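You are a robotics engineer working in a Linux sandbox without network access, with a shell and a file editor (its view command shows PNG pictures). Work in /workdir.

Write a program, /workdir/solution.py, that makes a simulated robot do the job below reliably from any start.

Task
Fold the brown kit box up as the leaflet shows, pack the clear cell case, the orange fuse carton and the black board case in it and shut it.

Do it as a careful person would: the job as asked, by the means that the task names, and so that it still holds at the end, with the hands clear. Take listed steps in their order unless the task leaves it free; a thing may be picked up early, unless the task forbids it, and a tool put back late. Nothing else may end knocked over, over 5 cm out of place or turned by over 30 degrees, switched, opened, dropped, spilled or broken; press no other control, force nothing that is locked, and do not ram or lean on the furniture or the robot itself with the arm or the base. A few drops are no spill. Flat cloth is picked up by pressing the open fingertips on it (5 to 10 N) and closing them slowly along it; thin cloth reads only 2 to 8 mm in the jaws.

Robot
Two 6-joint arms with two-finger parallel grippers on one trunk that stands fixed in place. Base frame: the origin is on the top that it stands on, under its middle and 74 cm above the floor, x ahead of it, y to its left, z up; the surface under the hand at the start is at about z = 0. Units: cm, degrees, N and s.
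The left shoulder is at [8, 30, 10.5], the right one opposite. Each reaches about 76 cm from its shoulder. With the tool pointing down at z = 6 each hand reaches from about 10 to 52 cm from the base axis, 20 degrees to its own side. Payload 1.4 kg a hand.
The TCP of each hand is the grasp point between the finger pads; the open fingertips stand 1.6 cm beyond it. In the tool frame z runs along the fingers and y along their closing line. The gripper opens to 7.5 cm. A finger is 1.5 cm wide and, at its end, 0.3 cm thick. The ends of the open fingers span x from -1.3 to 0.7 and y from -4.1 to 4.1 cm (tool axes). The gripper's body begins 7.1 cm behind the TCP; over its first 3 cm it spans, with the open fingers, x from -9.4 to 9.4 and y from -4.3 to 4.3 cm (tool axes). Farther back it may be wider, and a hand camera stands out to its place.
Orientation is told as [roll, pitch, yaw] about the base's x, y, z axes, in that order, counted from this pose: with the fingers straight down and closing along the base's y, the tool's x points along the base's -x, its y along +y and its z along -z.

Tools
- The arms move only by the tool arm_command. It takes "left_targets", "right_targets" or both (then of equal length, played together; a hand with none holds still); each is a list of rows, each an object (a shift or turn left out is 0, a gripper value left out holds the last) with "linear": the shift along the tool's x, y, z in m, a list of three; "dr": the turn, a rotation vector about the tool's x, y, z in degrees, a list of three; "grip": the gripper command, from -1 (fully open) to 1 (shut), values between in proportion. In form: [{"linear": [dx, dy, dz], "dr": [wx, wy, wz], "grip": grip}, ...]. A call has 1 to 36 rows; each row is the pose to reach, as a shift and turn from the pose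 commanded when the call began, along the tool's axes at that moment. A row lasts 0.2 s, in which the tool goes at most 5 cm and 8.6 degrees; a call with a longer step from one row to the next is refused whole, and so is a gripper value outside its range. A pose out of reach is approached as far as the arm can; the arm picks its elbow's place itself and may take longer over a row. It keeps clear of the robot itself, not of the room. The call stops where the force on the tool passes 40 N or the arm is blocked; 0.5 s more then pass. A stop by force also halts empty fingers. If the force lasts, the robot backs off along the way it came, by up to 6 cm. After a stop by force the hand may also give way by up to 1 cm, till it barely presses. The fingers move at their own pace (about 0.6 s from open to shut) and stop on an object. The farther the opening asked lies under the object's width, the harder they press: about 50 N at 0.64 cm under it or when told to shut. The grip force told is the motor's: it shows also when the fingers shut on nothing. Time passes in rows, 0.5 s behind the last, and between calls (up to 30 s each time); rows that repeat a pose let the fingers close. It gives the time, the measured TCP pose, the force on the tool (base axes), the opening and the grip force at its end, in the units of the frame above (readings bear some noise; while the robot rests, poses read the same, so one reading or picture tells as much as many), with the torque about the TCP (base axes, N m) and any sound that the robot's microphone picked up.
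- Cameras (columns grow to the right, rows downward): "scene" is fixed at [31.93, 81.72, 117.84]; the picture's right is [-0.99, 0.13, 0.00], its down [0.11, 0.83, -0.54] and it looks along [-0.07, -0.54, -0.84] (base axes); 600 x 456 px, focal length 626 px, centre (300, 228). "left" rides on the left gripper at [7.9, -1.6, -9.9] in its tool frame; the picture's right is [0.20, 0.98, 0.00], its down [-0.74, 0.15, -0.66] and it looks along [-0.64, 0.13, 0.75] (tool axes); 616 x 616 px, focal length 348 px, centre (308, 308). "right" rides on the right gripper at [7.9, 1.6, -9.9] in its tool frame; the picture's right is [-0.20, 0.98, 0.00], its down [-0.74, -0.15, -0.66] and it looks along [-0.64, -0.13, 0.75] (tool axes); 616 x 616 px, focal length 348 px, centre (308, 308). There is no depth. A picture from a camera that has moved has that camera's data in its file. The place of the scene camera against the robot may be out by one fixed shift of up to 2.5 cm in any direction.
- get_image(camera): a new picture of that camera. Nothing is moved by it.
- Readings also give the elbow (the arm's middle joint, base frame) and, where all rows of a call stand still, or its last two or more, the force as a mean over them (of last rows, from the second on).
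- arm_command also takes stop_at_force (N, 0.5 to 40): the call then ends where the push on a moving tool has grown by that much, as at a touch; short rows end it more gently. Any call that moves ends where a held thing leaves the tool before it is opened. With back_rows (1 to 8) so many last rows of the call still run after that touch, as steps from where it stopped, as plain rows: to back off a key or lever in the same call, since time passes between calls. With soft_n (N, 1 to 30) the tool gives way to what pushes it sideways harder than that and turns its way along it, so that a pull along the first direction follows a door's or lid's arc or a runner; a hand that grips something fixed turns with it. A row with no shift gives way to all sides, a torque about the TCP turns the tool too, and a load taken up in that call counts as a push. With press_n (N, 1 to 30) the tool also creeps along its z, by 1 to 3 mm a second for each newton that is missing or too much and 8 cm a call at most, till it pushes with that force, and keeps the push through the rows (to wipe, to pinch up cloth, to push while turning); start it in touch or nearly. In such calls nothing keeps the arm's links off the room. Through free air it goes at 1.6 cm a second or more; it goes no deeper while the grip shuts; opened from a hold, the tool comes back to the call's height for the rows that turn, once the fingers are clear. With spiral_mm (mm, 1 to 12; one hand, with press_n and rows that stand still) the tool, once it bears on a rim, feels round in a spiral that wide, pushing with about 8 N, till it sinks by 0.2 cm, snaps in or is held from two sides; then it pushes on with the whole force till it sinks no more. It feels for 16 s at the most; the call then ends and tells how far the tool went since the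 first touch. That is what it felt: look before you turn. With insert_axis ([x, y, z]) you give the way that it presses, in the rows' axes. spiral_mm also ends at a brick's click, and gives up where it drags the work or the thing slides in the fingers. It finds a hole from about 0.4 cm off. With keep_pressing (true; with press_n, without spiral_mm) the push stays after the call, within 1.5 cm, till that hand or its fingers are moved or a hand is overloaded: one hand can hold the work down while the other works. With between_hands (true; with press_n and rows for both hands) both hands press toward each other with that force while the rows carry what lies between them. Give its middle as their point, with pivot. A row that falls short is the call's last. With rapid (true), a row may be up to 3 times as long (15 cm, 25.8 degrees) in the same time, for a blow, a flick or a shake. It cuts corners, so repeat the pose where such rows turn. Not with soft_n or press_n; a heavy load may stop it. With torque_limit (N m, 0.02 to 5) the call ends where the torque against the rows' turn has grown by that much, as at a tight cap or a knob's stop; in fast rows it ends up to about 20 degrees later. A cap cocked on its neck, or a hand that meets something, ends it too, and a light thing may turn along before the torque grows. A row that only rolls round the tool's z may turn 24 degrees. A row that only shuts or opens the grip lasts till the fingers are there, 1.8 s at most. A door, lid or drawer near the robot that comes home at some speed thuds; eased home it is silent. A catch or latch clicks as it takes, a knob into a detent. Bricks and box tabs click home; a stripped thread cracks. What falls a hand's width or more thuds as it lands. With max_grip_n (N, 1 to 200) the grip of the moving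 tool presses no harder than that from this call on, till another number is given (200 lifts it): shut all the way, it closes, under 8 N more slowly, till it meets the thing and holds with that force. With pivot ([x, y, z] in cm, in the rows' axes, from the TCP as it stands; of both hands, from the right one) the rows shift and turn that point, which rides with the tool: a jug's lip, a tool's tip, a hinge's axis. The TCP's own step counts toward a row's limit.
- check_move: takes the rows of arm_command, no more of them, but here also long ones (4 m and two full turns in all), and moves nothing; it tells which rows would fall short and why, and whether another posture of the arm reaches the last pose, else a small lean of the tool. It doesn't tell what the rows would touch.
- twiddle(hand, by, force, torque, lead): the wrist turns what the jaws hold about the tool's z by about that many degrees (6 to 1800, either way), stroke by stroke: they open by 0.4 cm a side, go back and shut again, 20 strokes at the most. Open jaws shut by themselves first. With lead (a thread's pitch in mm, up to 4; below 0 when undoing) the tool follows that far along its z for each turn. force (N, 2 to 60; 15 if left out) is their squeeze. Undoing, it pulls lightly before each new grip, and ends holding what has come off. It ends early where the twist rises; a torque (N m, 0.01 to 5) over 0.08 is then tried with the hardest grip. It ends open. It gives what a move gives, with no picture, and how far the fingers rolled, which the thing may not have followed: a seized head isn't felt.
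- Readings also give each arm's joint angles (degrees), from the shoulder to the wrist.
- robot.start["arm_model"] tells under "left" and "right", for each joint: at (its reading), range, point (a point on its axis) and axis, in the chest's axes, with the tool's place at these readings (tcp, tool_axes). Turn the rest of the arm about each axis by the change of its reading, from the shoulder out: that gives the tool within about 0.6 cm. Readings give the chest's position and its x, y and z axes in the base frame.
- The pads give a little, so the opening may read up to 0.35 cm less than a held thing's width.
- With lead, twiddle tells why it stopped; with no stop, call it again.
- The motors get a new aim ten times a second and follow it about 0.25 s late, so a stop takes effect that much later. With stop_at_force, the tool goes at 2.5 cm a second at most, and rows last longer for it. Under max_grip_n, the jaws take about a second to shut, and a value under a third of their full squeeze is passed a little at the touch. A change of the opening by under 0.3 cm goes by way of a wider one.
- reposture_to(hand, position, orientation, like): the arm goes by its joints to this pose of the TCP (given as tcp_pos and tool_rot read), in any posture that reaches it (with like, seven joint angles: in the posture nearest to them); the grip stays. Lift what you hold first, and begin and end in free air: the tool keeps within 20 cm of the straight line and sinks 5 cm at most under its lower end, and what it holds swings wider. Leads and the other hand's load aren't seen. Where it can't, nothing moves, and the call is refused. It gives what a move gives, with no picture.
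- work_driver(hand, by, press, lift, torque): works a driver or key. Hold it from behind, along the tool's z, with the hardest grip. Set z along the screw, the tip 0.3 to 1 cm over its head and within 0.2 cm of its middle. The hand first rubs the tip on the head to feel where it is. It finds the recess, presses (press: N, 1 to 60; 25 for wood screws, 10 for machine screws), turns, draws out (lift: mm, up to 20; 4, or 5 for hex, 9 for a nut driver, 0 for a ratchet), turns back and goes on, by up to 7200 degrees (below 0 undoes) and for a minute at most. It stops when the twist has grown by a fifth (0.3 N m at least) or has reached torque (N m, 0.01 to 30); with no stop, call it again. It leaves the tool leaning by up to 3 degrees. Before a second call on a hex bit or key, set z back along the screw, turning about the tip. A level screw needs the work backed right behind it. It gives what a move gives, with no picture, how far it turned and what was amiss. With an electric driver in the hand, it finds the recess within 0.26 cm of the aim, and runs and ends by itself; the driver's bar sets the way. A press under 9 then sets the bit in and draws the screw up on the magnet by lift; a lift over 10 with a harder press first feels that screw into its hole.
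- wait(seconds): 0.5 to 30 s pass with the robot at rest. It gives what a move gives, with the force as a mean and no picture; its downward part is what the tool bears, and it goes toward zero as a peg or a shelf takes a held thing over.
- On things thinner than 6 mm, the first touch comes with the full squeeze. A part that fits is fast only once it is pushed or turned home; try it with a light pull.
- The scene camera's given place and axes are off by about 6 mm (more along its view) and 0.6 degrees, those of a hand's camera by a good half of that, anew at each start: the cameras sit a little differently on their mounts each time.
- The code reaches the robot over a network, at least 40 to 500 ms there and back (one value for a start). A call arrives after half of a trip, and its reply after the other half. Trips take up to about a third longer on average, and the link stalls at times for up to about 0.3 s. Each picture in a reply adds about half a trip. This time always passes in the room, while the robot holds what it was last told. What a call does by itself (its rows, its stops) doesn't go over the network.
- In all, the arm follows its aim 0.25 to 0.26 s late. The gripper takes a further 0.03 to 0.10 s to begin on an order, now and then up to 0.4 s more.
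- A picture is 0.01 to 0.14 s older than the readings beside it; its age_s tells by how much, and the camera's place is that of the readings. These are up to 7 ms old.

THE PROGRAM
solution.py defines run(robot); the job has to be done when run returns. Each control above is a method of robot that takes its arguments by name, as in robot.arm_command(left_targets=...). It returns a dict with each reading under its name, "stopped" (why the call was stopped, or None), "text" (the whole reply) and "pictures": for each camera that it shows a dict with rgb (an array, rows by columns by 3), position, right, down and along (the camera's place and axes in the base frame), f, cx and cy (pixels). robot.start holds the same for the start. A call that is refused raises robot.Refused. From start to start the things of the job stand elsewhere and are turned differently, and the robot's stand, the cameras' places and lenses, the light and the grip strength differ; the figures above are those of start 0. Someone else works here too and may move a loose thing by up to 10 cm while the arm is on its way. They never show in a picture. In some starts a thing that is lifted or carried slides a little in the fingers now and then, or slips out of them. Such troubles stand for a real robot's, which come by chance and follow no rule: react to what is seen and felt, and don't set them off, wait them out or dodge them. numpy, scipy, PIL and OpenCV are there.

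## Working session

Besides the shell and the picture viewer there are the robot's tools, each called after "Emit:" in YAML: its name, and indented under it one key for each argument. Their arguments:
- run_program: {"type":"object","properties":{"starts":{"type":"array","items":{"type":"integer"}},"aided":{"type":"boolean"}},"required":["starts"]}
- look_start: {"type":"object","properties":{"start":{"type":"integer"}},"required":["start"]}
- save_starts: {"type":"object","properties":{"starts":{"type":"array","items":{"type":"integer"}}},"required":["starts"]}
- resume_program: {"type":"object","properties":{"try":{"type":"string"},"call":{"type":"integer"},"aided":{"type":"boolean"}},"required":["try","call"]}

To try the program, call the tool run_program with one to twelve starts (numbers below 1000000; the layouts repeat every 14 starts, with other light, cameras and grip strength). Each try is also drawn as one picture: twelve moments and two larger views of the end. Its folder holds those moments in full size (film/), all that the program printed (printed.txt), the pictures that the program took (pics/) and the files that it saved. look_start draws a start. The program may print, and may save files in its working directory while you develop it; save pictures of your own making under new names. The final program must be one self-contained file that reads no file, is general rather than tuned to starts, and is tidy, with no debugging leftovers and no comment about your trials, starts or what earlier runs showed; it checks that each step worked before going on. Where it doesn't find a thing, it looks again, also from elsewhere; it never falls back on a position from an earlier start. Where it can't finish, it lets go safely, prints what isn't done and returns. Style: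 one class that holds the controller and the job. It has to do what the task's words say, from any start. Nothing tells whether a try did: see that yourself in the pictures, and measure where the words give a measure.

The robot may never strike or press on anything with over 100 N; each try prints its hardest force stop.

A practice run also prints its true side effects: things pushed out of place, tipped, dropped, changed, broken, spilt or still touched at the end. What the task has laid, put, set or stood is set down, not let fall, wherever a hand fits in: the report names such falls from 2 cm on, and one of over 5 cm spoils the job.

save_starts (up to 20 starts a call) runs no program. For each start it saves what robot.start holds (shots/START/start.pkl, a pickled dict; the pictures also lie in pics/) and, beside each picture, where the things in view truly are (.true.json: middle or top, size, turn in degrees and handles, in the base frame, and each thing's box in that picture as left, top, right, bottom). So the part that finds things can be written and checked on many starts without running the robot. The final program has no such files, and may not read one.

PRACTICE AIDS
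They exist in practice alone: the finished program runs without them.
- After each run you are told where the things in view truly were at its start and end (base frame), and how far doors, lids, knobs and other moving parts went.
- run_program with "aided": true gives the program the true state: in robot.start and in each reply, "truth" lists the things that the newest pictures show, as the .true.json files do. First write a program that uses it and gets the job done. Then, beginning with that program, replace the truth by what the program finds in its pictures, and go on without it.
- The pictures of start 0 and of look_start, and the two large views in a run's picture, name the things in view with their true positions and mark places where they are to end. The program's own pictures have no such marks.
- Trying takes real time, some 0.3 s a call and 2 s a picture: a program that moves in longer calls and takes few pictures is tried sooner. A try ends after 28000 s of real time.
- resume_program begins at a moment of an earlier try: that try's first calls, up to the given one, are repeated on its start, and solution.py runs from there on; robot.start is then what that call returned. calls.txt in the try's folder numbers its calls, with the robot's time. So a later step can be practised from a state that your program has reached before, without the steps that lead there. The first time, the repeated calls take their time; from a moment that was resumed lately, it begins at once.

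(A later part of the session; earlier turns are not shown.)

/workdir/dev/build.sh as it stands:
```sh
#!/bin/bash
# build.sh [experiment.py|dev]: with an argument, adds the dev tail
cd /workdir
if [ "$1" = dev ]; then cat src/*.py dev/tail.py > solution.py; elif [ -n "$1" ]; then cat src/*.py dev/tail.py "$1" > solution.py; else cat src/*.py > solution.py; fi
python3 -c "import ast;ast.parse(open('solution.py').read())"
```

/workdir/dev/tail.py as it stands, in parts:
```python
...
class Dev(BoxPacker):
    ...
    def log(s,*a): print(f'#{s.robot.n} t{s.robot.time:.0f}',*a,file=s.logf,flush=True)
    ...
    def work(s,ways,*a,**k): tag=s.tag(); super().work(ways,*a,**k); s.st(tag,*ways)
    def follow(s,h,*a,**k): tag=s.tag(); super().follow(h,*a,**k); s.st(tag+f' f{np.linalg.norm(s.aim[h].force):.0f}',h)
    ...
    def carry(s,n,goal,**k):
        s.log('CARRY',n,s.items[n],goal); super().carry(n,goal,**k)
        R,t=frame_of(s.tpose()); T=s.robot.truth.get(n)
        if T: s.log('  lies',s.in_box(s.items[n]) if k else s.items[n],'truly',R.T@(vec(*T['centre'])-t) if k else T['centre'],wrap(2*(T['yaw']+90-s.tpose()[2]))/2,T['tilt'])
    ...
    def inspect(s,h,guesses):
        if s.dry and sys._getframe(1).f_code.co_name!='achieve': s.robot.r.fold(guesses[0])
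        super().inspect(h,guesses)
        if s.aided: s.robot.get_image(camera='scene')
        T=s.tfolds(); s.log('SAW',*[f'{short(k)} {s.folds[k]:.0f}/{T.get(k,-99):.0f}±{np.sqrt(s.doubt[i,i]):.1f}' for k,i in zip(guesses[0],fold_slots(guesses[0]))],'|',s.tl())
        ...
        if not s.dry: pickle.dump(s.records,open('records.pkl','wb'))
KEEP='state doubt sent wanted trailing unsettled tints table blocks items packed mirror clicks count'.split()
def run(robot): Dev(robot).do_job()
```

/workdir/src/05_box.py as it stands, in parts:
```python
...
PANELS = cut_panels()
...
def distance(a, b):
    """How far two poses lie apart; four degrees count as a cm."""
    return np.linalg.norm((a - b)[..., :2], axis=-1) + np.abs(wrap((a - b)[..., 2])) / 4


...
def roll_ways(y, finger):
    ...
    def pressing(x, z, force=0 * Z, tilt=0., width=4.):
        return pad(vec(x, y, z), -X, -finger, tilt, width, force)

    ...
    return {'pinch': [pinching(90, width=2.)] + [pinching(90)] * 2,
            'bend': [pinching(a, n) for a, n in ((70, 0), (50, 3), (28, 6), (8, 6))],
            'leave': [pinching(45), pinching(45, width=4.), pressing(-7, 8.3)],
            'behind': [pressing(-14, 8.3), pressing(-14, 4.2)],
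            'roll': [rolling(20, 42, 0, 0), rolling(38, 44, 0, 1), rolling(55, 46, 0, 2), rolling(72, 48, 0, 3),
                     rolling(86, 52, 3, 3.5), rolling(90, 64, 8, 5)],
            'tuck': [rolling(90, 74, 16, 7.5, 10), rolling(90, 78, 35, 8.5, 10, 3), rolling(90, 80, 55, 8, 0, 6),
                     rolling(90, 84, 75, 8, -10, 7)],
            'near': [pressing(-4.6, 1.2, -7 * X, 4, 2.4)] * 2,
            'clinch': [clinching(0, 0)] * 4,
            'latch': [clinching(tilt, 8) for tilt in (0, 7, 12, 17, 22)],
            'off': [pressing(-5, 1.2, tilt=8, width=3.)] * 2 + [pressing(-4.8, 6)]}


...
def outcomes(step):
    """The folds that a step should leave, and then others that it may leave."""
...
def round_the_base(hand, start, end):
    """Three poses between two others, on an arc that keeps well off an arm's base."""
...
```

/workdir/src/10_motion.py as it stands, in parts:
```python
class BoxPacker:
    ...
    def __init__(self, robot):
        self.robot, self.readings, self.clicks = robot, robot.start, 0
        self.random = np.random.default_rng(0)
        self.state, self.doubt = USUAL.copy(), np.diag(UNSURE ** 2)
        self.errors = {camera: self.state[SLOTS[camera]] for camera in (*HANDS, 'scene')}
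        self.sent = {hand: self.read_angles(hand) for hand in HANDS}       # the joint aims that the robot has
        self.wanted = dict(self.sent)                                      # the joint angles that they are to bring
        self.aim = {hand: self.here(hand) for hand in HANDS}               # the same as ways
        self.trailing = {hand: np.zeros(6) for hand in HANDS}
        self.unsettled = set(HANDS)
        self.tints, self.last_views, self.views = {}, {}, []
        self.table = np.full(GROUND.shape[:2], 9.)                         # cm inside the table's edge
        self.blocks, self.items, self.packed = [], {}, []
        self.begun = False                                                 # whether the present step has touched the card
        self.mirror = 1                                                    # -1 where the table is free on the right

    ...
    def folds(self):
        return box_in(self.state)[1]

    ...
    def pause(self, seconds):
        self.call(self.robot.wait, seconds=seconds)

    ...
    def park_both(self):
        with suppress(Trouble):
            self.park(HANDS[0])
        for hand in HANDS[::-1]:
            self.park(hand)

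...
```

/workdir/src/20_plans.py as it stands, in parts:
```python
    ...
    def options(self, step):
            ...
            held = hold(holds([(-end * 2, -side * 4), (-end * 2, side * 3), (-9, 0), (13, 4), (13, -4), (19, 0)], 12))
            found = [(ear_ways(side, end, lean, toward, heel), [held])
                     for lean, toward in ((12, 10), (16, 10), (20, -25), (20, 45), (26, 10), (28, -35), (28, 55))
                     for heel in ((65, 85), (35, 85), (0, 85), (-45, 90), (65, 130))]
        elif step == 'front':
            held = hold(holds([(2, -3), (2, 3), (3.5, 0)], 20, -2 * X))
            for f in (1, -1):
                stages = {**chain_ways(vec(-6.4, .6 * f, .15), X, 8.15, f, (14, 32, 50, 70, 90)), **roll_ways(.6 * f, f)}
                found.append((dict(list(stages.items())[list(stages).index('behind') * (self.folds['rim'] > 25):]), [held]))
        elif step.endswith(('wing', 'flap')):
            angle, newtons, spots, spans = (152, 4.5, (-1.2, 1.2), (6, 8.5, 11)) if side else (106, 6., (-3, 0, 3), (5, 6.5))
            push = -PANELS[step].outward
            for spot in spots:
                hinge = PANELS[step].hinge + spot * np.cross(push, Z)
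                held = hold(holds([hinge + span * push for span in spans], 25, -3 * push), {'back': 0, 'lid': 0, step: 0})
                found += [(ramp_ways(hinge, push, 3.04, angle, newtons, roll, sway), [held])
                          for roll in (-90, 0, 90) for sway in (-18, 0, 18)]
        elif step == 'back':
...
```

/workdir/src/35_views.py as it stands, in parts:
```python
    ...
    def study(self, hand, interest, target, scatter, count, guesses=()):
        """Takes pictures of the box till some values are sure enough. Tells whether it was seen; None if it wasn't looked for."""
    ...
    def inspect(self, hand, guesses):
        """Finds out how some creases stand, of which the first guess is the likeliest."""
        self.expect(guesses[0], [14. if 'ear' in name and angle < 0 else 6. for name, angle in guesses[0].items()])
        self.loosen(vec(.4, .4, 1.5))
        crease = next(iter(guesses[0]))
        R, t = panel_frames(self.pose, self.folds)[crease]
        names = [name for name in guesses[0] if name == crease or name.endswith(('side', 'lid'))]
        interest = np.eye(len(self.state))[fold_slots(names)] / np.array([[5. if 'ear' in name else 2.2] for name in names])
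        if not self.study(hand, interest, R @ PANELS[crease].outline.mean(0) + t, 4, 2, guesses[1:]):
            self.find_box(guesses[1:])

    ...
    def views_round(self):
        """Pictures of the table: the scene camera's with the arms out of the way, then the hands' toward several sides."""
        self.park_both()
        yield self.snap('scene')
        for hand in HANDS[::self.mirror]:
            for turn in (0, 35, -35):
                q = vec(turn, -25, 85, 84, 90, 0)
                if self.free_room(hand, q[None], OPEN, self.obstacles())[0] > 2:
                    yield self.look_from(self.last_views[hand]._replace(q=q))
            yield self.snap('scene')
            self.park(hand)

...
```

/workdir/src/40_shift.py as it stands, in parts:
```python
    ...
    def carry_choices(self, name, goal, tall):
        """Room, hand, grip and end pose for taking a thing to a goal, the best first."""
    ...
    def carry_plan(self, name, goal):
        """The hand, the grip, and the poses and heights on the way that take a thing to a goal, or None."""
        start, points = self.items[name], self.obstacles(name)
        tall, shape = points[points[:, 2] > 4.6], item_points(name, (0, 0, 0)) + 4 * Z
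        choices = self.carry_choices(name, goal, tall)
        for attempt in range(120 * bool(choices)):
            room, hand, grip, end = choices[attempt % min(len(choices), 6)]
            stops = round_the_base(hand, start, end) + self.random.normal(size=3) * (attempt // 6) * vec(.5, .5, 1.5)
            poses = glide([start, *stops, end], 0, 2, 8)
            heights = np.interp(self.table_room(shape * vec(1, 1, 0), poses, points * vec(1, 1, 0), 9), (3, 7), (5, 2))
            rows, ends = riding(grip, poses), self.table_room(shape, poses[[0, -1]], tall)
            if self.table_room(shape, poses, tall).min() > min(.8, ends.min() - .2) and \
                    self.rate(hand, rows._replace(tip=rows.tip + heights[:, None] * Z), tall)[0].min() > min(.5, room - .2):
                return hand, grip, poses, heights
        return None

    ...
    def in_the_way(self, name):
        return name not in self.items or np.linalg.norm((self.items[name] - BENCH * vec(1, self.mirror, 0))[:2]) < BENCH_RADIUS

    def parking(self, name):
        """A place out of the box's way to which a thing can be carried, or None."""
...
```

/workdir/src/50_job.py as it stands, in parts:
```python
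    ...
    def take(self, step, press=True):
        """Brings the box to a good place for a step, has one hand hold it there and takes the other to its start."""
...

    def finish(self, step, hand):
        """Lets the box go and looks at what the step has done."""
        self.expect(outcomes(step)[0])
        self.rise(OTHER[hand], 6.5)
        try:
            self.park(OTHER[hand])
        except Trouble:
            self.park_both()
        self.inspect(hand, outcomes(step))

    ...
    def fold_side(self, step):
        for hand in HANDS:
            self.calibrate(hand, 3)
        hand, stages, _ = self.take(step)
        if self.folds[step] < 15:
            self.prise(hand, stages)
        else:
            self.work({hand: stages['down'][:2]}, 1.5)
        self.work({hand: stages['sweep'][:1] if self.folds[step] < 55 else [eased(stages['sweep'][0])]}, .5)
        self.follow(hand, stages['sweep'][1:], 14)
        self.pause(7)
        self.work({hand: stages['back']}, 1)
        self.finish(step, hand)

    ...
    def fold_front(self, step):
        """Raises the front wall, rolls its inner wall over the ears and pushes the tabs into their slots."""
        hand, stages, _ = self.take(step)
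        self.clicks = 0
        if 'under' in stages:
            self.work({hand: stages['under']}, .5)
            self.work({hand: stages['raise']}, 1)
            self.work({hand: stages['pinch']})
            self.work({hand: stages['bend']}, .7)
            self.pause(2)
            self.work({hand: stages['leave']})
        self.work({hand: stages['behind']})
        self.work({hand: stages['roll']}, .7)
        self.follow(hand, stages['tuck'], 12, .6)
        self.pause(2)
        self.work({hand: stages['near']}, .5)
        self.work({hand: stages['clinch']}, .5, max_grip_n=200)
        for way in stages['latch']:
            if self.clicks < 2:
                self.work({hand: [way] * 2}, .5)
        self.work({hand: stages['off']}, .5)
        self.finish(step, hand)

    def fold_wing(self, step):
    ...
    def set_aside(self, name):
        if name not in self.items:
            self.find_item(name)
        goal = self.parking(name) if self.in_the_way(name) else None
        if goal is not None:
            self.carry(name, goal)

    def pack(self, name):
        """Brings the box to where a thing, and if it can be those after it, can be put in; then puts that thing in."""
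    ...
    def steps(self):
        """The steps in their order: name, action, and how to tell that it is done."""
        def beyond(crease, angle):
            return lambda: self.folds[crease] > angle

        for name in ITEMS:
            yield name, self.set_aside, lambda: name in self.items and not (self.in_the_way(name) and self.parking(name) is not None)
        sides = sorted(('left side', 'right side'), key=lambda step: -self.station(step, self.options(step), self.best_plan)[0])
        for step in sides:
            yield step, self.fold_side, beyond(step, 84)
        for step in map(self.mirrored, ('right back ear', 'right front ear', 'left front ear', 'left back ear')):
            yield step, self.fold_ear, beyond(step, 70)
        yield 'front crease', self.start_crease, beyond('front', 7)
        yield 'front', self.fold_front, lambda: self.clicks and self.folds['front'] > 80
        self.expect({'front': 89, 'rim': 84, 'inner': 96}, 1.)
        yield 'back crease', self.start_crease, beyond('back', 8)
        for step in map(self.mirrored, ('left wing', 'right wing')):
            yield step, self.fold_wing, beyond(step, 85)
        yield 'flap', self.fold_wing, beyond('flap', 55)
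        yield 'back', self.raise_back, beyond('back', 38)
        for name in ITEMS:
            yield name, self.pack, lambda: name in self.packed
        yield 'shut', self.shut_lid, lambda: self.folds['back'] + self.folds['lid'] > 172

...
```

```bash
cd /workdir; python3 - <<'E'
import re
def sub(f,a,b,n=1):
    s=open(f).read(); assert s.count(a)>=1,(f,a); open(f,'w').write(s.replace(a,b) if n==0 else s.replace(a,b,n))
sub('src/40_shift.py',"        choices = self.carry_choices(name, goal, tall)\n        for attempt","        choices, random = self.carry_choices(name, goal, tall), np.random.default_rng(0)\n        for attempt")
sub('src/40_shift.py',"round_the_base(hand, start, end) + self.random.normal","round_the_base(hand, start, end) + random.normal")
sub('src/50_job.py',"""        if goal is not None:
            self.carry(name, goal)
""","""        if goal is not None:
            self.carry(name, goal)
        self.aside.append(name)
""")
sub('src/50_job.py',"lambda: name in self.items and not (self.in_the_way(name) and self.parking(name) is not None)","lambda: name in self.aside")
sub('src/10_motion.py',"self.blocks, self.items, self.packed = [], {}, []","self.blocks, self.items, self.aside, self.packed = [], {}, [], []")
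sub('src/40_shift.py',"return name not in self.items or np.linalg.norm","return np.linalg.norm")
sub('src/50_job.py',"""        hand, stages, _ = self.take(step)
        self.clicks = 0
""","""        hand, stages, _ = self.take(step)
""")
sub('src/50_job.py',"""        self.work({hand: stages['behind']})
        self.work({hand: stages['roll']}, .7)
        self.follow(hand, stages['tuck'], 12, .6)
        self.pause(2)
""","""        if 'roll' in stages:
            self.work({hand: stages['behind']})
            self.work({hand: stages['roll']}, .7)
            self.follow(hand, stages['tuck'], 12, .6)
            self.pause(2)
        else:
            self.work({hand: stages['inside']}, 1)
""")
sub('src/50_job.py',"""        self.work({hand: stages['off']}, .5)
        self.finish(step, hand)
""","""        self.work({hand: stages['off']}, .5)
        self.finish(step, hand, sure=self.clicks > 0)
""")
sub('src/50_job.py',"def finish(self, step, hand):","def finish(self, step, hand, sure=False):")
sub('src/50_job.py',"""            self.park_both()
        self.inspect(hand, outcomes(step))
""","""            self.park_both()
        self.inspect(hand, outcomes(step)[:1 if sure else None])
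""")
sub('src/50_job.py',"""        yield 'front', self.fold_front, lambda: self.clicks and self.folds['front'] > 80
""","""        self.clicks = 0
        yield 'front', self.fold_front, lambda: self.clicks >= 2
""")
sub('src/05_box.py',"""            'near': [pressing(-4.6""","""            'inside': [pressing(-4.3, 6.5), pressing(-4.3, 1.6)],
            'near': [pressing(-4.6""")
sub('src/20_plans.py',"""                found.append((dict(list(stages.items())[list(stages).index('behind') * (self.folds['rim'] > 25):]), [held]))
""","""                first = 'inside' if self.clicks else 'behind' if self.folds['rim'] > 25 else 'under'
                found.append((dict(list(stages.items())[list(stages).index(first):]), [held]))
""")
sub('src/35_views.py',"""        if not self.study(hand, interest, R @ PANELS[crease].outline.mean(0) + t, 4, 2, guesses[1:]):""","""        if self.study(hand, interest, R @ PANELS[crease].outline.mean(0) + t, 4, 2, guesses[1:]) is not True and len(guesses) > 1:""")
sub('dev/tail.py',"items packed","items aside packed")
E
bash dev/build.sh dev; cat > dev/dryall.sh <<'E'
#!/bin/bash
cd /workdir; cp solution.py /tmp/dry_sol.py
printf '%s\n' "$@" | xargs -P 2 -I{} sh -c 'timeout 500 python3 dev/sim.py {} /tmp/dry_sol.py > /tmp/dry/out{}.txt 2>&1'
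for k in "$@"; do echo "== $k: $(tail -1 /tmp/dry/$k/log.txt | cut -c1-60) | $(tr '\n' ';' < /tmp/dry/out$k.txt | cut -c1-600)"; grep -h "HIT" /tmp/dry/$k/log.txt | cut -c1-90 | head -4; done
E
time bash dev/dryall.sh 0 1 2 3 8 9
```

```text
== 0: #753 t1292 END cpu62 pics116  | shut: no hand can move the box;shut: no hand can move the box;shut: no hand can move the box;shut: no hand can move the box;Not done: the step "shut" and those after it, because it did not succeed in 5 tries.;
== 1: #728 t1233 END cpu68 pics110  | clear cell case: the arms have no room;clear cell case: the arms have no room;clear cell case: the arms have no room;clear cell case: the arms have no room;clear cell case: the arms have no room;Not done: the step "clear cell case" and those after it, because it did not succeed in 5 tries.;
== 2: #744 t1308 END cpu57 pics111  | black board case: no hand can carry the black board case;black board case: the black board case is out of reach;black board case: the black board case is out of reach;black board case: the black board case is out of reach;black board case: the black board case is out of reach;black board case: the black board case is out of reach;Not done: the step "black board case" and those after it, because it did not succeed in 5 tries.;
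== 3: #121 t217 END cpu13 pics27 box[  35.4   33.8 -100. ] | left side: the arms have no room;left side: the arms have no room;left side: the arms have no room;left side: the arms have no room;left side: the arms have no room;Not done: the step "left side" and those after it, because it did not succeed in 5 tries.;
== 8: #664 t1176 END cpu47 pics100  | The box is folded, packed and shut.;
#111 t201     ! ['HIT box -0.5 at [  27.    21.  -145.5]'] [-0.4, -1.1, 0.3] [-0.2, -0.6, 
#637 t1124     ! ['HIT right arms -1.8'] [-0.4, -1.1, 0.3] [-0.2, -0.6, -0.2]
#638 t1129     ! ['HIT right arms -1.4'] [-0.4, -1.1, 0.3] [-0.2, -0.6, -0.2]
#647 t1147     ! ['HIT left arms -1.5'] [-0.4, -1.1, 0.3] [-0.2, -0.6, -0.2]
== 9: #687 t1222 END cpu44 pics104  | clear cell case: no hand can carry the clear cell case;clear cell case: no hand can carry the clear cell case;clear cell case: no hand can carry the clear cell case;clear cell case: no hand can carry the clear cell case;clear cell case: no hand can carry the clear cell case;Not done: the step "clear cell case" and those after it, because it did not succeed in 5 tries.;
#466 t862     ! ['HIT left arms -0.8'] [-0.7, -0.4, -0.9] [1.1, 0.9, -0.4]
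real	2m46.597s
user	4m39.534s
sys	0m12.278s
```

```bash
cd /tmp/dry; grep -v "  see\|  item" 3/log.txt | cut -c1-170 | head -40; echo; grep -v "  see\|  item" 2/log.txt | cut -c1-170 | head -20;  grep -v "  see\|  item" 2/log.txt | cut -c1-170 | grep -A40 "cell case pack" | head -60
```

```text
#0 t0   search scene True [  36.5   34.2 -100.3] err [ 1.1  0.4 -0.3]
#0 t0   map True 2
#5 t10   map True 2
#26 t45 CAL left True [ 0.6  0.2  0.3 -4.1 -0.4  0.3] [ 0.4  0.5 -0.4  0.2  0.  -0.6  0.5 -0.1 -0. ]
#26 t45   map True 2
#26 t45 STEP 1 clear cell case set_aside cpu3 pics7
#26 t45 STEP 2 orange fuse carton set_aside cpu3 pics7
#26 t45 STEP 3 black board case set_aside cpu3 pics7
#26 t45   station left side -9.0 None cpu0.3
#26 t45   station right side -9.0 None cpu1.0
#26 t45 STEP 4 left side fold_side cpu6 pics7
#33 t58 CAL left True [ 0.6  0.3  0.2 -4.  -0.5  0.3] [ 0.4  0.5 -0.4  0.2  0.  -0.5  0.4 -0.2 -0. ]
#45 t79 CAL right True [ 0.  -0.5 -1.2  1.1  2.7 -1.1] [ 0.3 -1.3  0.   0.  -0.1 -0.2 -0.8 -0.7 -0.4]
#45 t79   station left side -9.0 None cpu0.2
#45 t79 LET GO Trouble('the arms have no room')
#51 t89   search scene True [  35.8   34.2 -100.2] err [ 0.4  0.4 -0.2]
#54 t93 CAL left True [ 0.7  0.3  0.2 -4.  -0.5  0.2] [ 0.4  0.6 -0.4  0.2  0.1 -0.5  0.4 -0.2 -0. ]
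#65 t114 CAL right True [ 0.  -0.5 -1.3  1.6  2.8 -1. ] [ 0.1 -1.2  0.  -0.  -0.2 -0.2 -0.8 -0.7 -0.4]
#65 t114   station left side -9.0 None cpu0.2
#65 t114 LET GO Trouble('the arms have no room')
#72 t128   search scene True [  35.8   34.3 -100.2] err [ 0.4  0.5 -0.2]
#75 t132 CAL left True [ 0.7  0.3  0.2 -4.  -0.4  0.2] [ 0.4  0.6 -0.5  0.2  0.2 -0.5  0.4 -0.2 -0. ]
#80 t145 CAL right True [ 0.  -0.5 -1.2  1.5  2.8 -1. ] [ 0.1 -1.2  0.  -0.  -0.2 -0.2 -0.8 -0.7 -0.4]
#80 t145   station left side -9.0 None cpu0.2
#80 t145 LET GO Trouble('the arms have no room')
#87 t157   search scene True [  35.8   34.3 -100.2] err [ 0.4  0.5 -0.2]
#90 t161 CAL left True [ 0.7  0.3  0.2 -4.  -0.5  0.2] [ 0.4  0.6 -0.5  0.2  0.2 -0.5  0.4 -0.2 -0. ]
#95 t173 CAL right True [ 0.  -0.5 -1.2  1.6  2.8 -1. ] [ 0.  -1.2  0.   0.  -0.2 -0.2 -0.8 -0.7 -0.4]
#95 t173   station left side -9.0 None cpu0.2
#95 t173 LET GO Trouble('the arms have no room')
#102 t187   search scene True [  35.8   34.1 -100.1] err [ 0.4  0.3 -0.1]
#105 t190 CAL left True [ 0.8  0.3  0.2 -4.  -0.4  0.2] [ 0.4  0.5 -0.5  0.2  0.2 -0.5  0.4 -0.2 -0. ]
#110 t200 CAL right True [ 0.  -0.5 -1.   1.6  2.8 -0.9] [-0.  -1.2  0.   0.  -0.2 -0.2 -0.8 -0.7 -0.4]
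#110 t200   station left side -9.0 None cpu0.2
#110 t200 LET GO Trouble('the arms have no room')
#117 t213   search scene True [  35.8   34.1 -100.1] err [ 0.4  0.3 -0.1]
#117 t213 LET GO Trouble('it did not succeed in 5 tries')
#121 t217 END cpu13 pics27 box[  35.4   33.8 -100. ]

#0 t0   search scene True [  24.8   32.8 -112.8] err [ 0.3 -0.5  0.2]
#0 t0   map True 2
#5 t11   map True 2
#24 t41 CAL left True [-0.3 -0.4 -2.9  3.2 -2.5 -0.2] [ 0.1 -0.9  0.2 -0.  -0.1  0.6 -0.4  0.2 -0. ]
#24 t41   map True 2
#24 t41 STEP 1 clear cell case set_aside cpu3 pics7
#24 t41 STEP 2 orange fuse carton set_aside cpu3 pics7
#24 t41 STEP 3 black board case set_aside cpu3 pics7
#24 t41 CARRY black board case [ 0.5 18.5 39. ] [-23.   -7.  141.6]
#30 t48 CAL left True [-0.3 -0.3 -3.   3.3 -2.5 -0.2] [ 0.  -0.9  0.2 -0.  -0.1  0.6 -0.4  0.2 -0. ]
#35 t64 LET GO Trouble('no hand can carry the black board case')
#42 t77   search scene True [  24.7   33.2 -112.8] err [ 0.2 -0.1  0.2]
#42 t77   station left side -0.7 [  17.5  -12.  -112.8] cpu2.1
#42 t77   station right side 0.86 [  22.     4.5 -112.8] cpu0.4
#42 t77 STEP 4 right side fold_side cpu9 pics11
#48 t86 CAL left True [-0.4 -0.2 -3.   3.3 -2.5 -0.2] [ 0.  -0.9  0.2 -0.  -0.1  0.6 -0.4  0.2 -0. ]
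#61 t112 CAL right True [ 0.  -0.4  0.3 -0.6  3.2 -2.2] [ 0.3 -0.6  0.  -0.1  0.3  0.6 -0.6  0.5 -0.4]
#61 t112   station right side 0.86 [  22.     4.5 -112.8] cpu0.3
#61 t112  slide left [4.5 0.  0.3] [ 0.  0. -1.] 23 [  22.     4.5 -112.8]
#67 t126   slide l [ 4.4 -0.1  1. ] e[-0.1 -0.1 -0.3] F[0. 0. 0.] w7.5 | box[  24.5   33.3 -113. ]
#666 t1198 STEP 17 clear cell case pack cpu54 pics98
#666 t1198   station pack 1.13 [ 19.  11. -60.] cpu0.1
#666 t1198  slide left [0.  9.3 1.7] [ 0.3  0.  -0.9] 11 [ 19.  11. -60.]
#672 t1212   slide l [0.2 9.1 2.2] e[ 0.2 -0.2 -0.5] F[0. 0. 0.] w3.5 | 
#673 t1214   slide l [0.2 9.1 1.2] e[ 0.2 -0.2 -0.5] F[0. 0. 0.] w0.0 | 
#678 t1221   slide l [-0.1  9.5  7.1] e[-0.1  0.2  0.4] F[0. 0. 0.] w3.5 | box[ 18.6  11.5 -59.7]
#680 t1222 PLAN pack [ 19.   11.3 -59.6] 1.3 None
#680 t1222 CARRY clear cell case [32.5 50.5 77. ] [0. 5. 0.]
#686 t1234     ! ['grasp at [0.1 0.3 0.6]'] [0.2, -0.3, 0.5] [-0.4, -1.1, -0.4]
#686 t1234   jaws left 4.2 [32.3 50.5  0.4]
#688 t1242   jaws left 4.2 [22.9 13.9  5.9]
#697 t1251   lies [-0.3  4.7 -1.5] truly [-0.1  4.8  1. ] -1.0429066398369855 0
#697 t1251 STEP 18 orange fuse carton pack cpu55 pics103
#697 t1251   station pack 1.32 [ 19.   11.3 -59.5] cpu0.1
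#697 t1251 PLAN pack [ 19.   11.3 -59.5] 1.0 None
#697 t1251 CARRY orange fuse carton [48.  34.9 54. ] [0. 0. 0.]
#703 t1262     ! ['grasp at [-0.2 -0.3  0.8]'] [0.2, -0.3, 0.5] [-0.4, -1.1, -0.4]
#703 t1262   jaws left 3.0 [47.9 35.1  0.5]
#705 t1268   jaws left 3.0 [18.9 11.1  6.2]
#714 t1277   lies [-0.4 -0.3 -1. ] truly [-0.3 -0.2  1. ] -1.1762612134376127 0
#714 t1277 STEP 19 black board case pack cpu55 pics106
#714 t1277 LET GO Trouble('the black board case is out of reach')
#720 t1285   search scene True [ 19.1  11.5 -59.6] err [ 0.5 -0.1  0.1]
#720 t1285 LET GO Trouble('the black board case is out of reach')
#725 t1290   search scene True [ 19.1  11.5 -59.6] err [ 0.5 -0.1  0.1]
#725 t1290 LET GO Trouble('the black board case is out of reach')
#730 t1295   search scene True [ 19.1  11.5 -59.7] err [ 0.5 -0.1  0.1]
#730 t1295 LET GO Trouble('the black board case is out of reach')
#735 t1299   search scene True [ 19.1  11.5 -59.7] err [ 0.5 -0.1  0.1]
#735 t1299 LET GO Trouble('the black board case is out of reach')
#740 t1304   search scene True [ 19.1  11.5 -59.7] err [ 0.5 -0.1  0.1]
#740 t1304 LET GO Trouble('it did not succeed in 5 tries')
#744 t1308 END cpu57 pics111 
```

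```bash
cd /workdir
nohup bash dev/dryall.sh 4 5 6 7 10 11 12 13 > /tmp/dry/all1.txt 2>&1 &
```

```text
(no output)
```

Emit:
run_program:
  starts: [0,1,2,4,5,6,7,8,9,10,12,13]
  aided: true

```text
start 0: the program ran to its end; ended at 720 s after 379 calls; force stops 0; side effects: none; picture: runs/075_start0/film.png
truly, at the start (base frame, cm): brown kit box middle [15.8, 15.2, 0.2], turned -101.0 degrees; clear cell case middle [25.3, 37.8, 1.2], turned -162.0 degrees; orange fuse carton middle [34.7, 31.0, 1.4], turned -146.0 degrees; black board case middle [9.0, -10.8, 1.1], turned -166.0 degrees; brown kit box left lid wing middle [34.0, 22.0, 0.2], turned to 0.0 degrees (shut 90.0, open 0.0); brown kit box left back ear middle [26.1, 24.5, 0.2], turned to 0.0 degrees (shut 90.0, open 0.0); brown kit box lid flap middle [39.1, 10.7, 0.2], turned to 0.0 degrees (shut 90.0, open 0.0); brown kit box lid middle [31.8, 12.1, 0.2], turned to -0.0 degrees (shut 90.0, open 0.0); brown kit box left side middle [18.0, 26.1, 0.2], turned to 0.0 degrees (shut 90.0, open 0.0); brown kit box back wall middle [24.1, 13.6, 0.2], turned to -0.0 degrees (shut 90.0, open 0.0); leaflet middle [49.3, -5.3, 13.3], turned -136.0 degrees; brown kit box left front ear middle [9.6, 27.7, 0.2], turned to 0.0 degrees (shut 90.0, open 0.0); brown kit box front wall middle [7.6, 16.8, 0.2], turned to -0.0 degrees (shut 90.0, open 0.0); brown kit box right side middle [13.7, 4.3, 0.2], turned to 0.0 degrees (shut 90.0, open 0.0); brown kit box wall top middle [5.4, 17.2, 0.2], turned to -0.0 degrees (shut 90.0, open 0.0); parts bin middle [76.7, 22.3, 6.3], turned -135.0 degrees
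truly, at the end (base frame, cm): brown kit box middle [20.4, 8.2, 0.2], turned -16.0 degrees; clear cell case middle [51.3, 42.8, 1.2], turned -74.0 degrees; brown kit box inside top [20.4, 8.4, 0.3], turned -16.0 degrees; orange fuse carton middle [35.4, 46.8, 1.4], turned -61.0 degrees; black board case middle [9.0, -10.8, 1.1], turned -166.0 degrees; brown kit box lid flap middle [26.9, 30.9, 0.2], turned to -0.0 degrees (shut 90.0, open 0.0); brown kit box lid middle [24.8, 23.8, 0.2], turned to 0.0 degrees (shut 90.0, open 0.0); brown kit box left lid wing middle [15.2, 26.8, 0.2], turned to 0.3 degrees (shut 90.0, open 0.0); brown kit box left back ear middle [15.5, 15.9, 2.0], turned to 89.6 degrees (shut 90.0, open 0.0); brown kit box back wall middle [22.7, 16.3, 0.2], turned to -0.1 degrees (shut 90.0, open 0.0); brown kit box right lid wing middle [34.7, 21.3, 0.2], turned to 0.3 degrees (shut 90.0, open 0.0); brown kit box right back ear middle [28.7, 12.1, 2.1], turned to 90.0 degrees (shut 90.0, open 0.0); brown kit box right side middle [29.2, 5.7, 2.1], turned to 89.2 degrees (shut 90.0, open 0.0); brown kit box left front ear middle [12.4, 4.3, 2.0], turned to 93.6 degrees (shut 90.0, open 0.0); brown kit box inner wall middle [16.8, -4.2, 0.2], turned to -0.0 degrees (shut 90.0, open 0.0); brown kit box right front ear middle [25.3, 0.7, 2.1], turned to 94.7 degrees (shut 90.0, open 0.0)
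truly, parts that move: brown kit box left lid wing turns from 90 (shut) to 0 (open) degrees: 0 at the start, 0 to 0.4 on the way, 0.3 at the end; brown kit box left back ear turns from 90 (shut) to 0 (open) degrees: 0 at the start, -70.6 to 153.7 on the way, 89.6 at the end; brown kit box lid flap turns from 90 (shut) to 0 (open) degrees: 0 at the start, 0 to 0 on the way, -0 at the end; brown kit box lid turns from 90 (shut) to 0 (open) degrees: -0 at the start, -0 to 0.2 on the way, 0 at the end; brown kit box left side turns from 90 (shut) to 0 (open) degrees: 0 at the start, 0 to 158.1 on the way, 92.5 at the end; brown kit box back wall turns from 90 (shut) to 0 (open) degrees: -0 at the start, -0.4 to 0.4 on the way, -0.1 at the end; brown kit box left front ear turns from 90 (shut) to 0 (open) degrees: 0 at the start, -70.6 to 160.8 on the way, 93.6 at the end; brown kit box front wall turns from 90 (shut) to 0 (open) degrees: -0 at the start, -0.1 to 0.3 on the way, 0.2 at the end
left front ear: a pose was out of reach
left front ear: a pose was out of reach
front crease: a pose was out of reach
Not done: the step "front crease" and those after it, because a move was refused (row 1 steps farther than a row can; nothing moved).

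start 1: the program ran to its end; ended at 1656 s after 778 calls; force stops 0; side effects: none; picture: runs/075_start1/film.png
truly, at the start (base frame, cm): brown kit box middle [31.5, 37.5, 0.2], turned -26.0 degrees; clear cell case middle [52.5, 60.2, 1.2], turned -26.0 degrees; brown kit box inside top [31.5, 37.7, 0.3], turned -26.0 degrees; orange fuse carton middle [53.7, 50.4, 1.4], turned -25.0 degrees; black board case middle [17.9, 1.7, 1.1], turned 77.0 degrees; brown kit box left lid wing middle [29.5, 56.8, 0.2], turned to 0.0 degrees (shut 90.0, open 0.0); brown kit box left back ear middle [25.1, 49.8, 0.2], turned to 0.0 degrees (shut 90.0, open 0.0); brown kit box left side middle [21.5, 42.3, 0.2], turned to 0.0 degrees (shut 90.0, open 0.0); brown kit box lid middle [38.5, 52.1, 0.2], turned to -0.0 degrees (shut 90.0, open 0.0); brown kit box lid flap middle [41.7, 58.8, 0.2], turned to 0.0 degrees (shut 90.0, open 0.0); brown kit box back wall middle [35.1, 45.0, 0.2], turned to -0.0 degrees (shut 90.0, open 0.0); brown kit box left front ear middle [17.8, 34.7, 0.2], turned to 0.0 degrees (shut 90.0, open 0.0); brown kit box right lid wing middle [47.8, 47.9, 0.2], turned to 0.0 degrees (shut 90.0, open 0.0); brown kit box front wall middle [27.8, 30.0, 0.2], turned to -0.0 degrees (shut 90.0, open 0.0); brown kit box right back ear middle [45.1, 40.2, 0.2], turned to 0.0 degrees (shut 90.0, open 0.0); brown kit box wall top middle [26.8, 27.9, 0.2], turned to -0.0 degrees (shut 90.0, open 0.0)
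truly, at the end (base frame, cm): brown kit box middle [24.6, 33.2, 0.2], turned -135.0 degrees; clear cell case middle [52.5, 60.2, 1.2], turned -26.0 degrees; brown kit box inside top [24.7, 33.1, 0.3], turned -135.0 degrees; orange fuse carton middle [53.7, 50.4, 1.4], turned -25.0 degrees; black board case middle [29.0, -26.9, 1.1], turned 97.0 degrees; brown kit box wall top middle [20.3, 37.6, 4.1], turned to 85.0 degrees (shut 90.0, open 0.0); brown kit box right side middle [18.2, 26.8, 2.1], turned to 91.8 degrees (shut 90.0, open 0.0); brown kit box right back ear middle [24.1, 24.1, 2.0], turned to 89.3 degrees (shut 90.0, open 0.0); brown kit box right front ear middle [15.6, 32.8, 2.0], turned to 89.5 degrees (shut 90.0, open 0.0); brown kit box inner wall middle [20.6, 37.3, 2.2], turned to 93.9 degrees (shut 90.0, open 0.0); brown kit box front wall middle [20.1, 37.8, 2.1], turned to 89.2 degrees (shut 90.0, open 0.0); brown kit box left back ear middle [33.8, 33.9, 2.1], turned to 92.3 degrees (shut 90.0, open 0.0); brown kit box back wall middle [30.5, 27.4, 0.5], turned to 11.5 degrees (shut 90.0, open 0.0); brown kit box left side middle [31.1, 39.7, 2.1], turned to 89.8 degrees (shut 90.0, open 0.0); brown kit box lid middle [36.0, 21.9, 2.1], turned to -0.2 degrees (shut 90.0, open 0.0); brown kit box right lid wing middle [29.0, 14.6, 2.2], turned to 1.3 degrees (shut 90.0, open 0.0)
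truly, parts that move: brown kit box left lid wing turns from 90 (shut) to 0 (open) degrees: 0 at the start, 0 to 169.9 on the way, 100.7 at the end; brown kit box left back ear turns from 90 (shut) to 0 (open) degrees: 0 at the start, -68.7 to 158.2 on the way, 92.3 at the end; brown kit box left side turns from 90 (shut) to 0 (open) degrees: 0 at the start, -0.1 to 157.6 on the way, 89.8 at the end; brown kit box lid turns from 90 (shut) to 0 (open) degrees: -0 at the start, -0.8 to 0.8 on the way, -0.2 at the end; brown kit box lid flap turns from 90 (shut) to 0 (open) degrees: 0 at the start, 0 to 0.3 on the way, 0.3 at the end; brown kit box back wall turns from 90 (shut) to 0 (open) degrees: -0 at the start, -0.3 to 34 on the way, 11.5 at the end; brown kit box left front ear turns from 90 (shut) to 0 (open) degrees: 0 at the start, -67.3 to 153.8 on the way, 89.5 at the end; brown kit box right lid wing turns from 90 (shut) to 0 (open) degrees: 0 at the start, 0 to 1.6 on the way, 1.3 at the end
Not done: the step "right wing" and those after it, because it did not succeed in 5 tries.

start 2: the program ran to its end; ended at 1400 s after 690 calls; force stops 0; side effects: none; picture: runs/075_start2/film.png
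truly, at the start (base frame, cm): brown kit box middle [24.5, 33.3, 0.2], turned 157.0 degrees; clear cell case middle [32.3, 50.7, 1.2], turned -12.0 degrees; brown kit box inside top [24.4, 33.1, 0.3], turned 157.0 degrees; orange fuse carton middle [47.8, 35.0, 1.4], turned 147.0 degrees; black board case middle [0.5, 17.8, 1.1], turned -95.0 degrees; brown kit box left side middle [34.7, 28.9, 0.2], turned to 0.0 degrees (shut 90.0, open 0.0); brown kit box left front ear middle [38.1, 36.7, 0.2], turned to 0.0 degrees (shut 90.0, open 0.0); brown kit box left back ear middle [31.4, 21.3, 0.2], turned to 0.0 degrees (shut 90.0, open 0.0); brown kit box front wall middle [27.8, 41.0, 0.2], turned to -0.0 degrees (shut 90.0, open 0.0); brown kit box wall top middle [28.7, 43.1, 0.2], turned to -0.0 degrees (shut 90.0, open 0.0); brown kit box inner wall middle [29.6, 45.1, 0.2], turned to 0.0 degrees (shut 90.0, open 0.0); brown kit box back wall middle [21.2, 25.6, 0.2], turned to -0.0 degrees (shut 90.0, open 0.0); brown kit box left lid wing middle [27.3, 14.1, 0.2], turned to 0.0 degrees (shut 90.0, open 0.0); brown kit box lid middle [18.1, 18.4, 0.2], turned to -0.0 degrees (shut 90.0, open 0.0); leaflet middle [55.9, 4.2, 13.3], turned -139.0 degrees; brown kit box right side middle [14.3, 37.6, 0.2], turned to 0.0 degrees (shut 90.0, open 0.0)
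truly, at the end (base frame, cm): brown kit box middle [24.2, 32.5, 0.2], turned -135.0 degrees; clear cell case middle [32.3, 50.7, 1.2], turned -12.0 degrees; brown kit box inside top [24.4, 32.4, 0.3], turned -135.0 degrees; orange fuse carton middle [47.8, 35.0, 1.4], turned 147.0 degrees; black board case middle [0.5, 17.8, 1.1], turned -95.0 degrees; brown kit box wall top middle [19.9, 36.8, 4.1], turned to 83.4 degrees (shut 90.0, open 0.0); brown kit box right back ear middle [23.9, 23.1, 2.1], turned to 83.8 degrees (shut 90.0, open 0.0); brown kit box right side middle [17.8, 26.0, 2.1], turned to 90.2 degrees (shut 90.0, open 0.0); brown kit box inner wall middle [20.2, 36.5, 2.2], turned to 95.5 degrees (shut 90.0, open 0.0); brown kit box front wall middle [19.7, 37.0, 2.1], turned to 89.3 degrees (shut 90.0, open 0.0); brown kit box right front ear middle [15.2, 32.0, 2.1], turned to 89.5 degrees (shut 90.0, open 0.0); brown kit box left back ear middle [33.4, 33.2, 2.1], turned to 89.6 degrees (shut 90.0, open 0.0); brown kit box back wall middle [30.2, 26.7, 0.5], turned to 10.7 degrees (shut 90.0, open 0.0); brown kit box left side middle [30.7, 39.0, 2.1], turned to 89.5 degrees (shut 90.0, open 0.0); brown kit box lid middle [35.7, 21.2, 2.0], turned to -0.1 degrees (shut 90.0, open 0.0); brown kit box left lid wing middle [41.6, 27.2, 3.4], turned to 102.2 degrees (shut 90.0, open 0.0)
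truly, parts that move: brown kit box left side turns from 90 (shut) to 0 (open) degrees: 0 at the start, 0 to 144.3 on the way, 89.5 at the end; brown kit box left front ear turns from 90 (shut) to 0 (open) degrees: 0 at the start, -23.7 to 150.9 on the way, 89.5 at the end; brown kit box left back ear turns from 90 (shut) to 0 (open) degrees: 0 at the start, -23.7 to 153.7 on the way, 89.6 at the end; brown kit box front wall turns from 90 (shut) to 0 (open) degrees: -0 at the start, -0.1 to 90.7 on the way, 89.3 at the end; brown kit box wall top turns from 90 (shut) to 0 (open) degrees: -0 at the start, -0 to 97.9 on the way, 83.4 at the end; brown kit box inner wall turns from 90 (shut) to 0 (open) degrees: 0 at the start, 0 to 111.5 on the way, 95.5 at the end; brown kit box back wall turns from 90 (shut) to 0 (open) degrees: -0 at the start, -0.4 to 32.4 on the way, 10.7 at the end; brown kit box left lid wing turns from 90 (shut) to 0 (open) degrees: 0 at the start, 0 to 172 on the way, 102.2 at the end
left side: the box is not where it was
left front ear: a pose was out of reach
right wing: a pose was out of reach
Not done: the step "right wing" and those after it, because a pose was out of reach.

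start 4: the program ran to its end; ended at 1119 s after 554 calls; force stops 1, the hardest at 40 N; side effects: none; picture: runs/075_start4/film.png
truly, at the start (base frame, cm): brown kit box middle [25.3, 29.6, 0.2], turned -141.0 degrees; clear cell case middle [28.8, 53.1, 1.2], turned -65.0 degrees; brown kit box inside top [25.4, 29.4, 0.3], turned -141.0 degrees; orange fuse carton middle [52.2, 42.6, 1.4], turned 10.0 degrees; black board case middle [19.8, 2.6, 1.1], turned 98.0 degrees; brown kit box inner wall middle [17.1, 39.6, 0.2], turned to 0.0 degrees (shut 90.0, open 0.0); brown kit box wall top middle [18.5, 37.8, 0.2], turned to -0.0 degrees (shut 90.0, open 0.0); brown kit box left front ear middle [28.5, 43.2, 0.2], turned to 0.0 degrees (shut 90.0, open 0.0); brown kit box front wall middle [20.0, 36.1, 0.2], turned to -0.0 degrees (shut 90.0, open 0.0); brown kit box left side middle [33.9, 36.6, 0.2], turned to 0.0 degrees (shut 90.0, open 0.0); brown kit box right front ear middle [11.3, 29.1, 0.2], turned to 0.0 degrees (shut 90.0, open 0.0); brown kit box right side middle [16.7, 22.5, 0.2], turned to 0.0 degrees (shut 90.0, open 0.0); brown kit box left back ear middle [39.1, 30.2, 0.2], turned to 0.0 degrees (shut 90.0, open 0.0); brown kit box right lid wing middle [27.9, 10.4, 0.2], turned to 0.0 degrees (shut 90.0, open 0.0); brown kit box back wall middle [30.6, 23.1, 0.2], turned to -0.0 degrees (shut 90.0, open 0.0); brown kit box lid flap middle [40.3, 11.3, 0.2], turned to 0.0 degrees (shut 90.0, open 0.0)
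truly, at the end (base frame, cm): brown kit box middle [15.7, 5.3, 0.2], turned -60.0 degrees; clear cell case middle [28.8, 53.1, 1.2], turned -65.0 degrees; brown kit box inside top [15.9, 5.3, 0.3], turned -60.0 degrees; orange fuse carton middle [52.2, 42.6, 1.4], turned 10.0 degrees; black board case middle [41.9, 51.2, 1.1], turned 119.0 degrees; brown kit box left lid wing middle [25.3, 20.6, 3.3], turned to 102.5 degrees (shut 90.0, open 0.0); brown kit box lid flap middle [35.9, 17.1, 3.3], turned to 0.3 degrees (shut 90.0, open 0.0); brown kit box left back ear middle [17.5, 14.3, 2.0], turned to 89.8 degrees (shut 90.0, open 0.0); brown kit box lid middle [29.6, 13.4, 1.9], turned to -0.2 degrees (shut 90.0, open 0.0); brown kit box left side middle [11.1, 13.1, 2.1], turned to 91.9 degrees (shut 90.0, open 0.0); brown kit box back wall middle [22.9, 9.5, 0.5], turned to 10.5 degrees (shut 90.0, open 0.0); brown kit box right lid wing middle [34.9, 4.8, 2.0], turned to 1.5 degrees (shut 90.0, open 0.0); brown kit box right back ear middle [24.4, 2.3, 2.1], turned to 92.3 degrees (shut 90.0, open 0.0); brown kit box wall top middle [10.5, 2.2, 4.1], turned to 86.0 degrees (shut 90.0, open 0.0); leaflet middle [57.8, 9.7, 13.3], turned -136.0 degrees; brown kit box inner wall middle [10.8, 2.4, 2.2], turned to 92.9 degrees (shut 90.0, open 0.0)
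truly, parts that move: brown kit box inner wall turns from 90 (shut) to 0 (open) degrees: 0 at the start, 0 to 110.7 on the way, 92.9 at the end; brown kit box wall top turns from 90 (shut) to 0 (open) degrees: -0 at the start, -0 to 96.6 on the way, 86 at the end; brown kit box left front ear turns from 90 (shut) to 0 (open) degrees: 0 at the start, -70.5 to 161.6 on the way, 89.5 at the end; brown kit box front wall turns from 90 (shut) to 0 (open) degrees: -0 at the start, -0.1 to 90.8 on the way, 89.2 at the end; brown kit box left side turns from 90 (shut) to 0 (open) degrees: 0 at the start, 0 to 158.1 on the way, 91.9 at the end; brown kit box right front ear turns from 90 (shut) to 0 (open) degrees: 0 at the start, -67.4 to 160.5 on the way, 89.5 at the end; brown kit box right side turns from 90 (shut) to 0 (open) degrees: 0 at the start, 0 to 158.3 on the way, 90.5 at the end; brown kit box left back ear turns from 90 (shut) to 0 (open) degrees: 0 at the start, -70.5 to 154.1 on the way, 89.8 at the end
left side: stopped in row 4 (left hand): the force on the tool passed its limit at 40 N (the readings are from after the stop); the commanded pose is now the measured one
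left front ear: a pose was out of reach
left front ear: a pose was out of reach
left wing: a pose was out of reach
Not done: the step "left wing" and those after it, because a pose was out of reach.

start 5: the program ran to its end; ended at 1359 s after 690 calls; force stops 0; side effects: none; picture: runs/075_start5/film.png
truly, at the start (base frame, cm): brown kit box middle [26.1, 34.3, 0.2], turned -131.0 degrees; clear cell case middle [52.6, 41.5, 1.2], turned 121.0 degrees; brown kit box inside top [26.2, 34.2, 0.3], turned -131.0 degrees; orange fuse carton middle [35.0, 49.9, 1.4], turned -114.0 degrees; black board case middle [12.5, 16.4, 1.1], turned -89.0 degrees; brown kit box inner wall middle [16.3, 42.8, 0.2], turned to 0.0 degrees (shut 90.0, open 0.0); brown kit box left front ear middle [26.9, 48.3, 0.2], turned to 0.0 degrees (shut 90.0, open 0.0); brown kit box wall top middle [18.0, 41.3, 0.2], turned to -0.0 degrees (shut 90.0, open 0.0); brown kit box front wall middle [19.7, 39.8, 0.2], turned to -0.0 degrees (shut 90.0, open 0.0); brown kit box left side middle [33.3, 42.7, 0.2], turned to 0.0 degrees (shut 90.0, open 0.0); brown kit box right front ear middle [12.4, 31.5, 0.2], turned to 0.0 degrees (shut 90.0, open 0.0); brown kit box right side middle [18.8, 25.9, 0.2], turned to 0.0 degrees (shut 90.0, open 0.0); brown kit box left back ear middle [39.6, 37.3, 0.2], turned to 0.0 degrees (shut 90.0, open 0.0); brown kit box back wall middle [32.4, 28.9, 0.2], turned to -0.0 degrees (shut 90.0, open 0.0); brown kit box right back ear middle [25.1, 20.5, 0.2], turned to 0.0 degrees (shut 90.0, open 0.0); leaflet middle [61.0, 9.6, 13.3], turned -133.0 degrees
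truly, at the end (base frame, cm): brown kit box middle [24.2, 32.8, 0.2], turned -135.0 degrees; clear cell case middle [52.6, 41.5, 1.2], turned 121.0 degrees; brown kit box inside top [24.3, 32.7, 0.3], turned -135.0 degrees; orange fuse carton middle [35.0, 49.9, 1.4], turned -114.0 degrees; black board case middle [29.2, -26.9, 1.1], turned -81.0 degrees; brown kit box wall top middle [19.9, 37.1, 4.1], turned to 79.1 degrees (shut 90.0, open 0.0); brown kit box right side middle [17.7, 26.3, 2.1], turned to 90.5 degrees (shut 90.0, open 0.0); brown kit box inner wall middle [20.1, 36.8, 2.3], turned to 99.6 degrees (shut 90.0, open 0.0); brown kit box right front ear middle [15.1, 32.4, 2.1], turned to 89.5 degrees (shut 90.0, open 0.0); brown kit box right back ear middle [23.5, 23.7, 2.1], turned to 91.6 degrees (shut 90.0, open 0.0); brown kit box front wall middle [19.6, 37.3, 2.1], turned to 89.3 degrees (shut 90.0, open 0.0); brown kit box left back ear middle [33.4, 33.4, 2.1], turned to 90.9 degrees (shut 90.0, open 0.0); brown kit box left side middle [30.7, 39.3, 2.1], turned to 89.0 degrees (shut 90.0, open 0.0); brown kit box back wall middle [30.1, 26.9, 0.5], turned to 9.7 degrees (shut 90.0, open 0.0); brown kit box lid middle [35.5, 21.4, 1.8], turned to -0.1 degrees (shut 90.0, open 0.0); brown kit box right lid wing middle [28.5, 14.1, 1.9], turned to 1.2 degrees (shut 90.0, open 0.0)
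truly, parts that move: brown kit box inner wall turns from 90 (shut) to 0 (open) degrees: 0 at the start, 0 to 113.7 on the way, 99.6 at the end; brown kit box left front ear turns from 90 (shut) to 0 (open) degrees: 0 at the start, -29.2 to 158.9 on the way, 89.5 at the end; brown kit box wall top turns from 90 (shut) to 0 (open) degrees: -0 at the start, -0 to 95.6 on the way, 79.1 at the end; brown kit box front wall turns from 90 (shut) to 0 (open) degrees: -0 at the start, -0.1 to 90.8 on the way, 89.3 at the end; brown kit box left side turns from 90 (shut) to 0 (open) degrees: 0 at the start, 0 to 146.7 on the way, 89 at the end; brown kit box right front ear turns from 90 (shut) to 0 (open) degrees: 0 at the start, -69.2 to 160.7 on the way, 89.5 at the end; brown kit box right side turns from 90 (shut) to 0 (open) degrees: 0 at the start, 0 to 158.6 on the way, 90.5 at the end; brown kit box left back ear turns from 90 (shut) to 0 (open) degrees: 0 at the start, -29.1 to 156.1 on the way, 90.9 at the end
left front ear: a pose was out of reach
right wing: a pose was out of reach
Not done: the step "right wing" and those after it, because it did not succeed in 5 tries.

start 6: the program ran to its end; ended at 127 s after 65 calls; force stops 1, the hardest at 40 N; side effects: kit box lid is still touched; picture: runs/075_start6/film.png
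truly, at the start (base frame, cm): brown kit box middle [28.8, 31.4, 0.2], turned -137.0 degrees; clear cell case middle [54.3, 50.1, 1.2], turned -45.0 degrees; brown kit box inside top [28.9, 31.3, 0.3], turned -137.0 degrees; orange fuse carton middle [33.9, 54.2, 1.4], turned -21.0 degrees; black board case middle [9.5, 17.4, 1.1], turned -45.0 degrees; brown kit box inner wall middle [20.0, 40.9, 0.2], turned to 0.0 degrees (shut 90.0, open 0.0); brown kit box wall top middle [21.5, 39.2, 0.2], turned to -0.0 degrees (shut 90.0, open 0.0); brown kit box left front ear middle [31.1, 45.2, 0.2], turned to 0.0 degrees (shut 90.0, open 0.0); brown kit box front wall middle [23.1, 37.6, 0.2], turned to -0.0 degrees (shut 90.0, open 0.0); brown kit box right front ear middle [14.9, 30.1, 0.2], turned to 0.0 degrees (shut 90.0, open 0.0); brown kit box left side middle [36.9, 39.0, 0.2], turned to 0.0 degrees (shut 90.0, open 0.0); brown kit box right side middle [20.6, 23.9, 0.2], turned to 0.0 degrees (shut 90.0, open 0.0); leaflet middle [53.1, -4.0, 13.3], turned -133.0 degrees; brown kit box left back ear middle [42.5, 32.9, 0.2], turned to 0.0 degrees (shut 90.0, open 0.0); brown kit box back wall middle [34.5, 25.3, 0.2], turned to -0.0 degrees (shut 90.0, open 0.0); brown kit box right back ear middle [26.3, 17.8, 0.2], turned to 0.0 degrees (shut 90.0, open 0.0)
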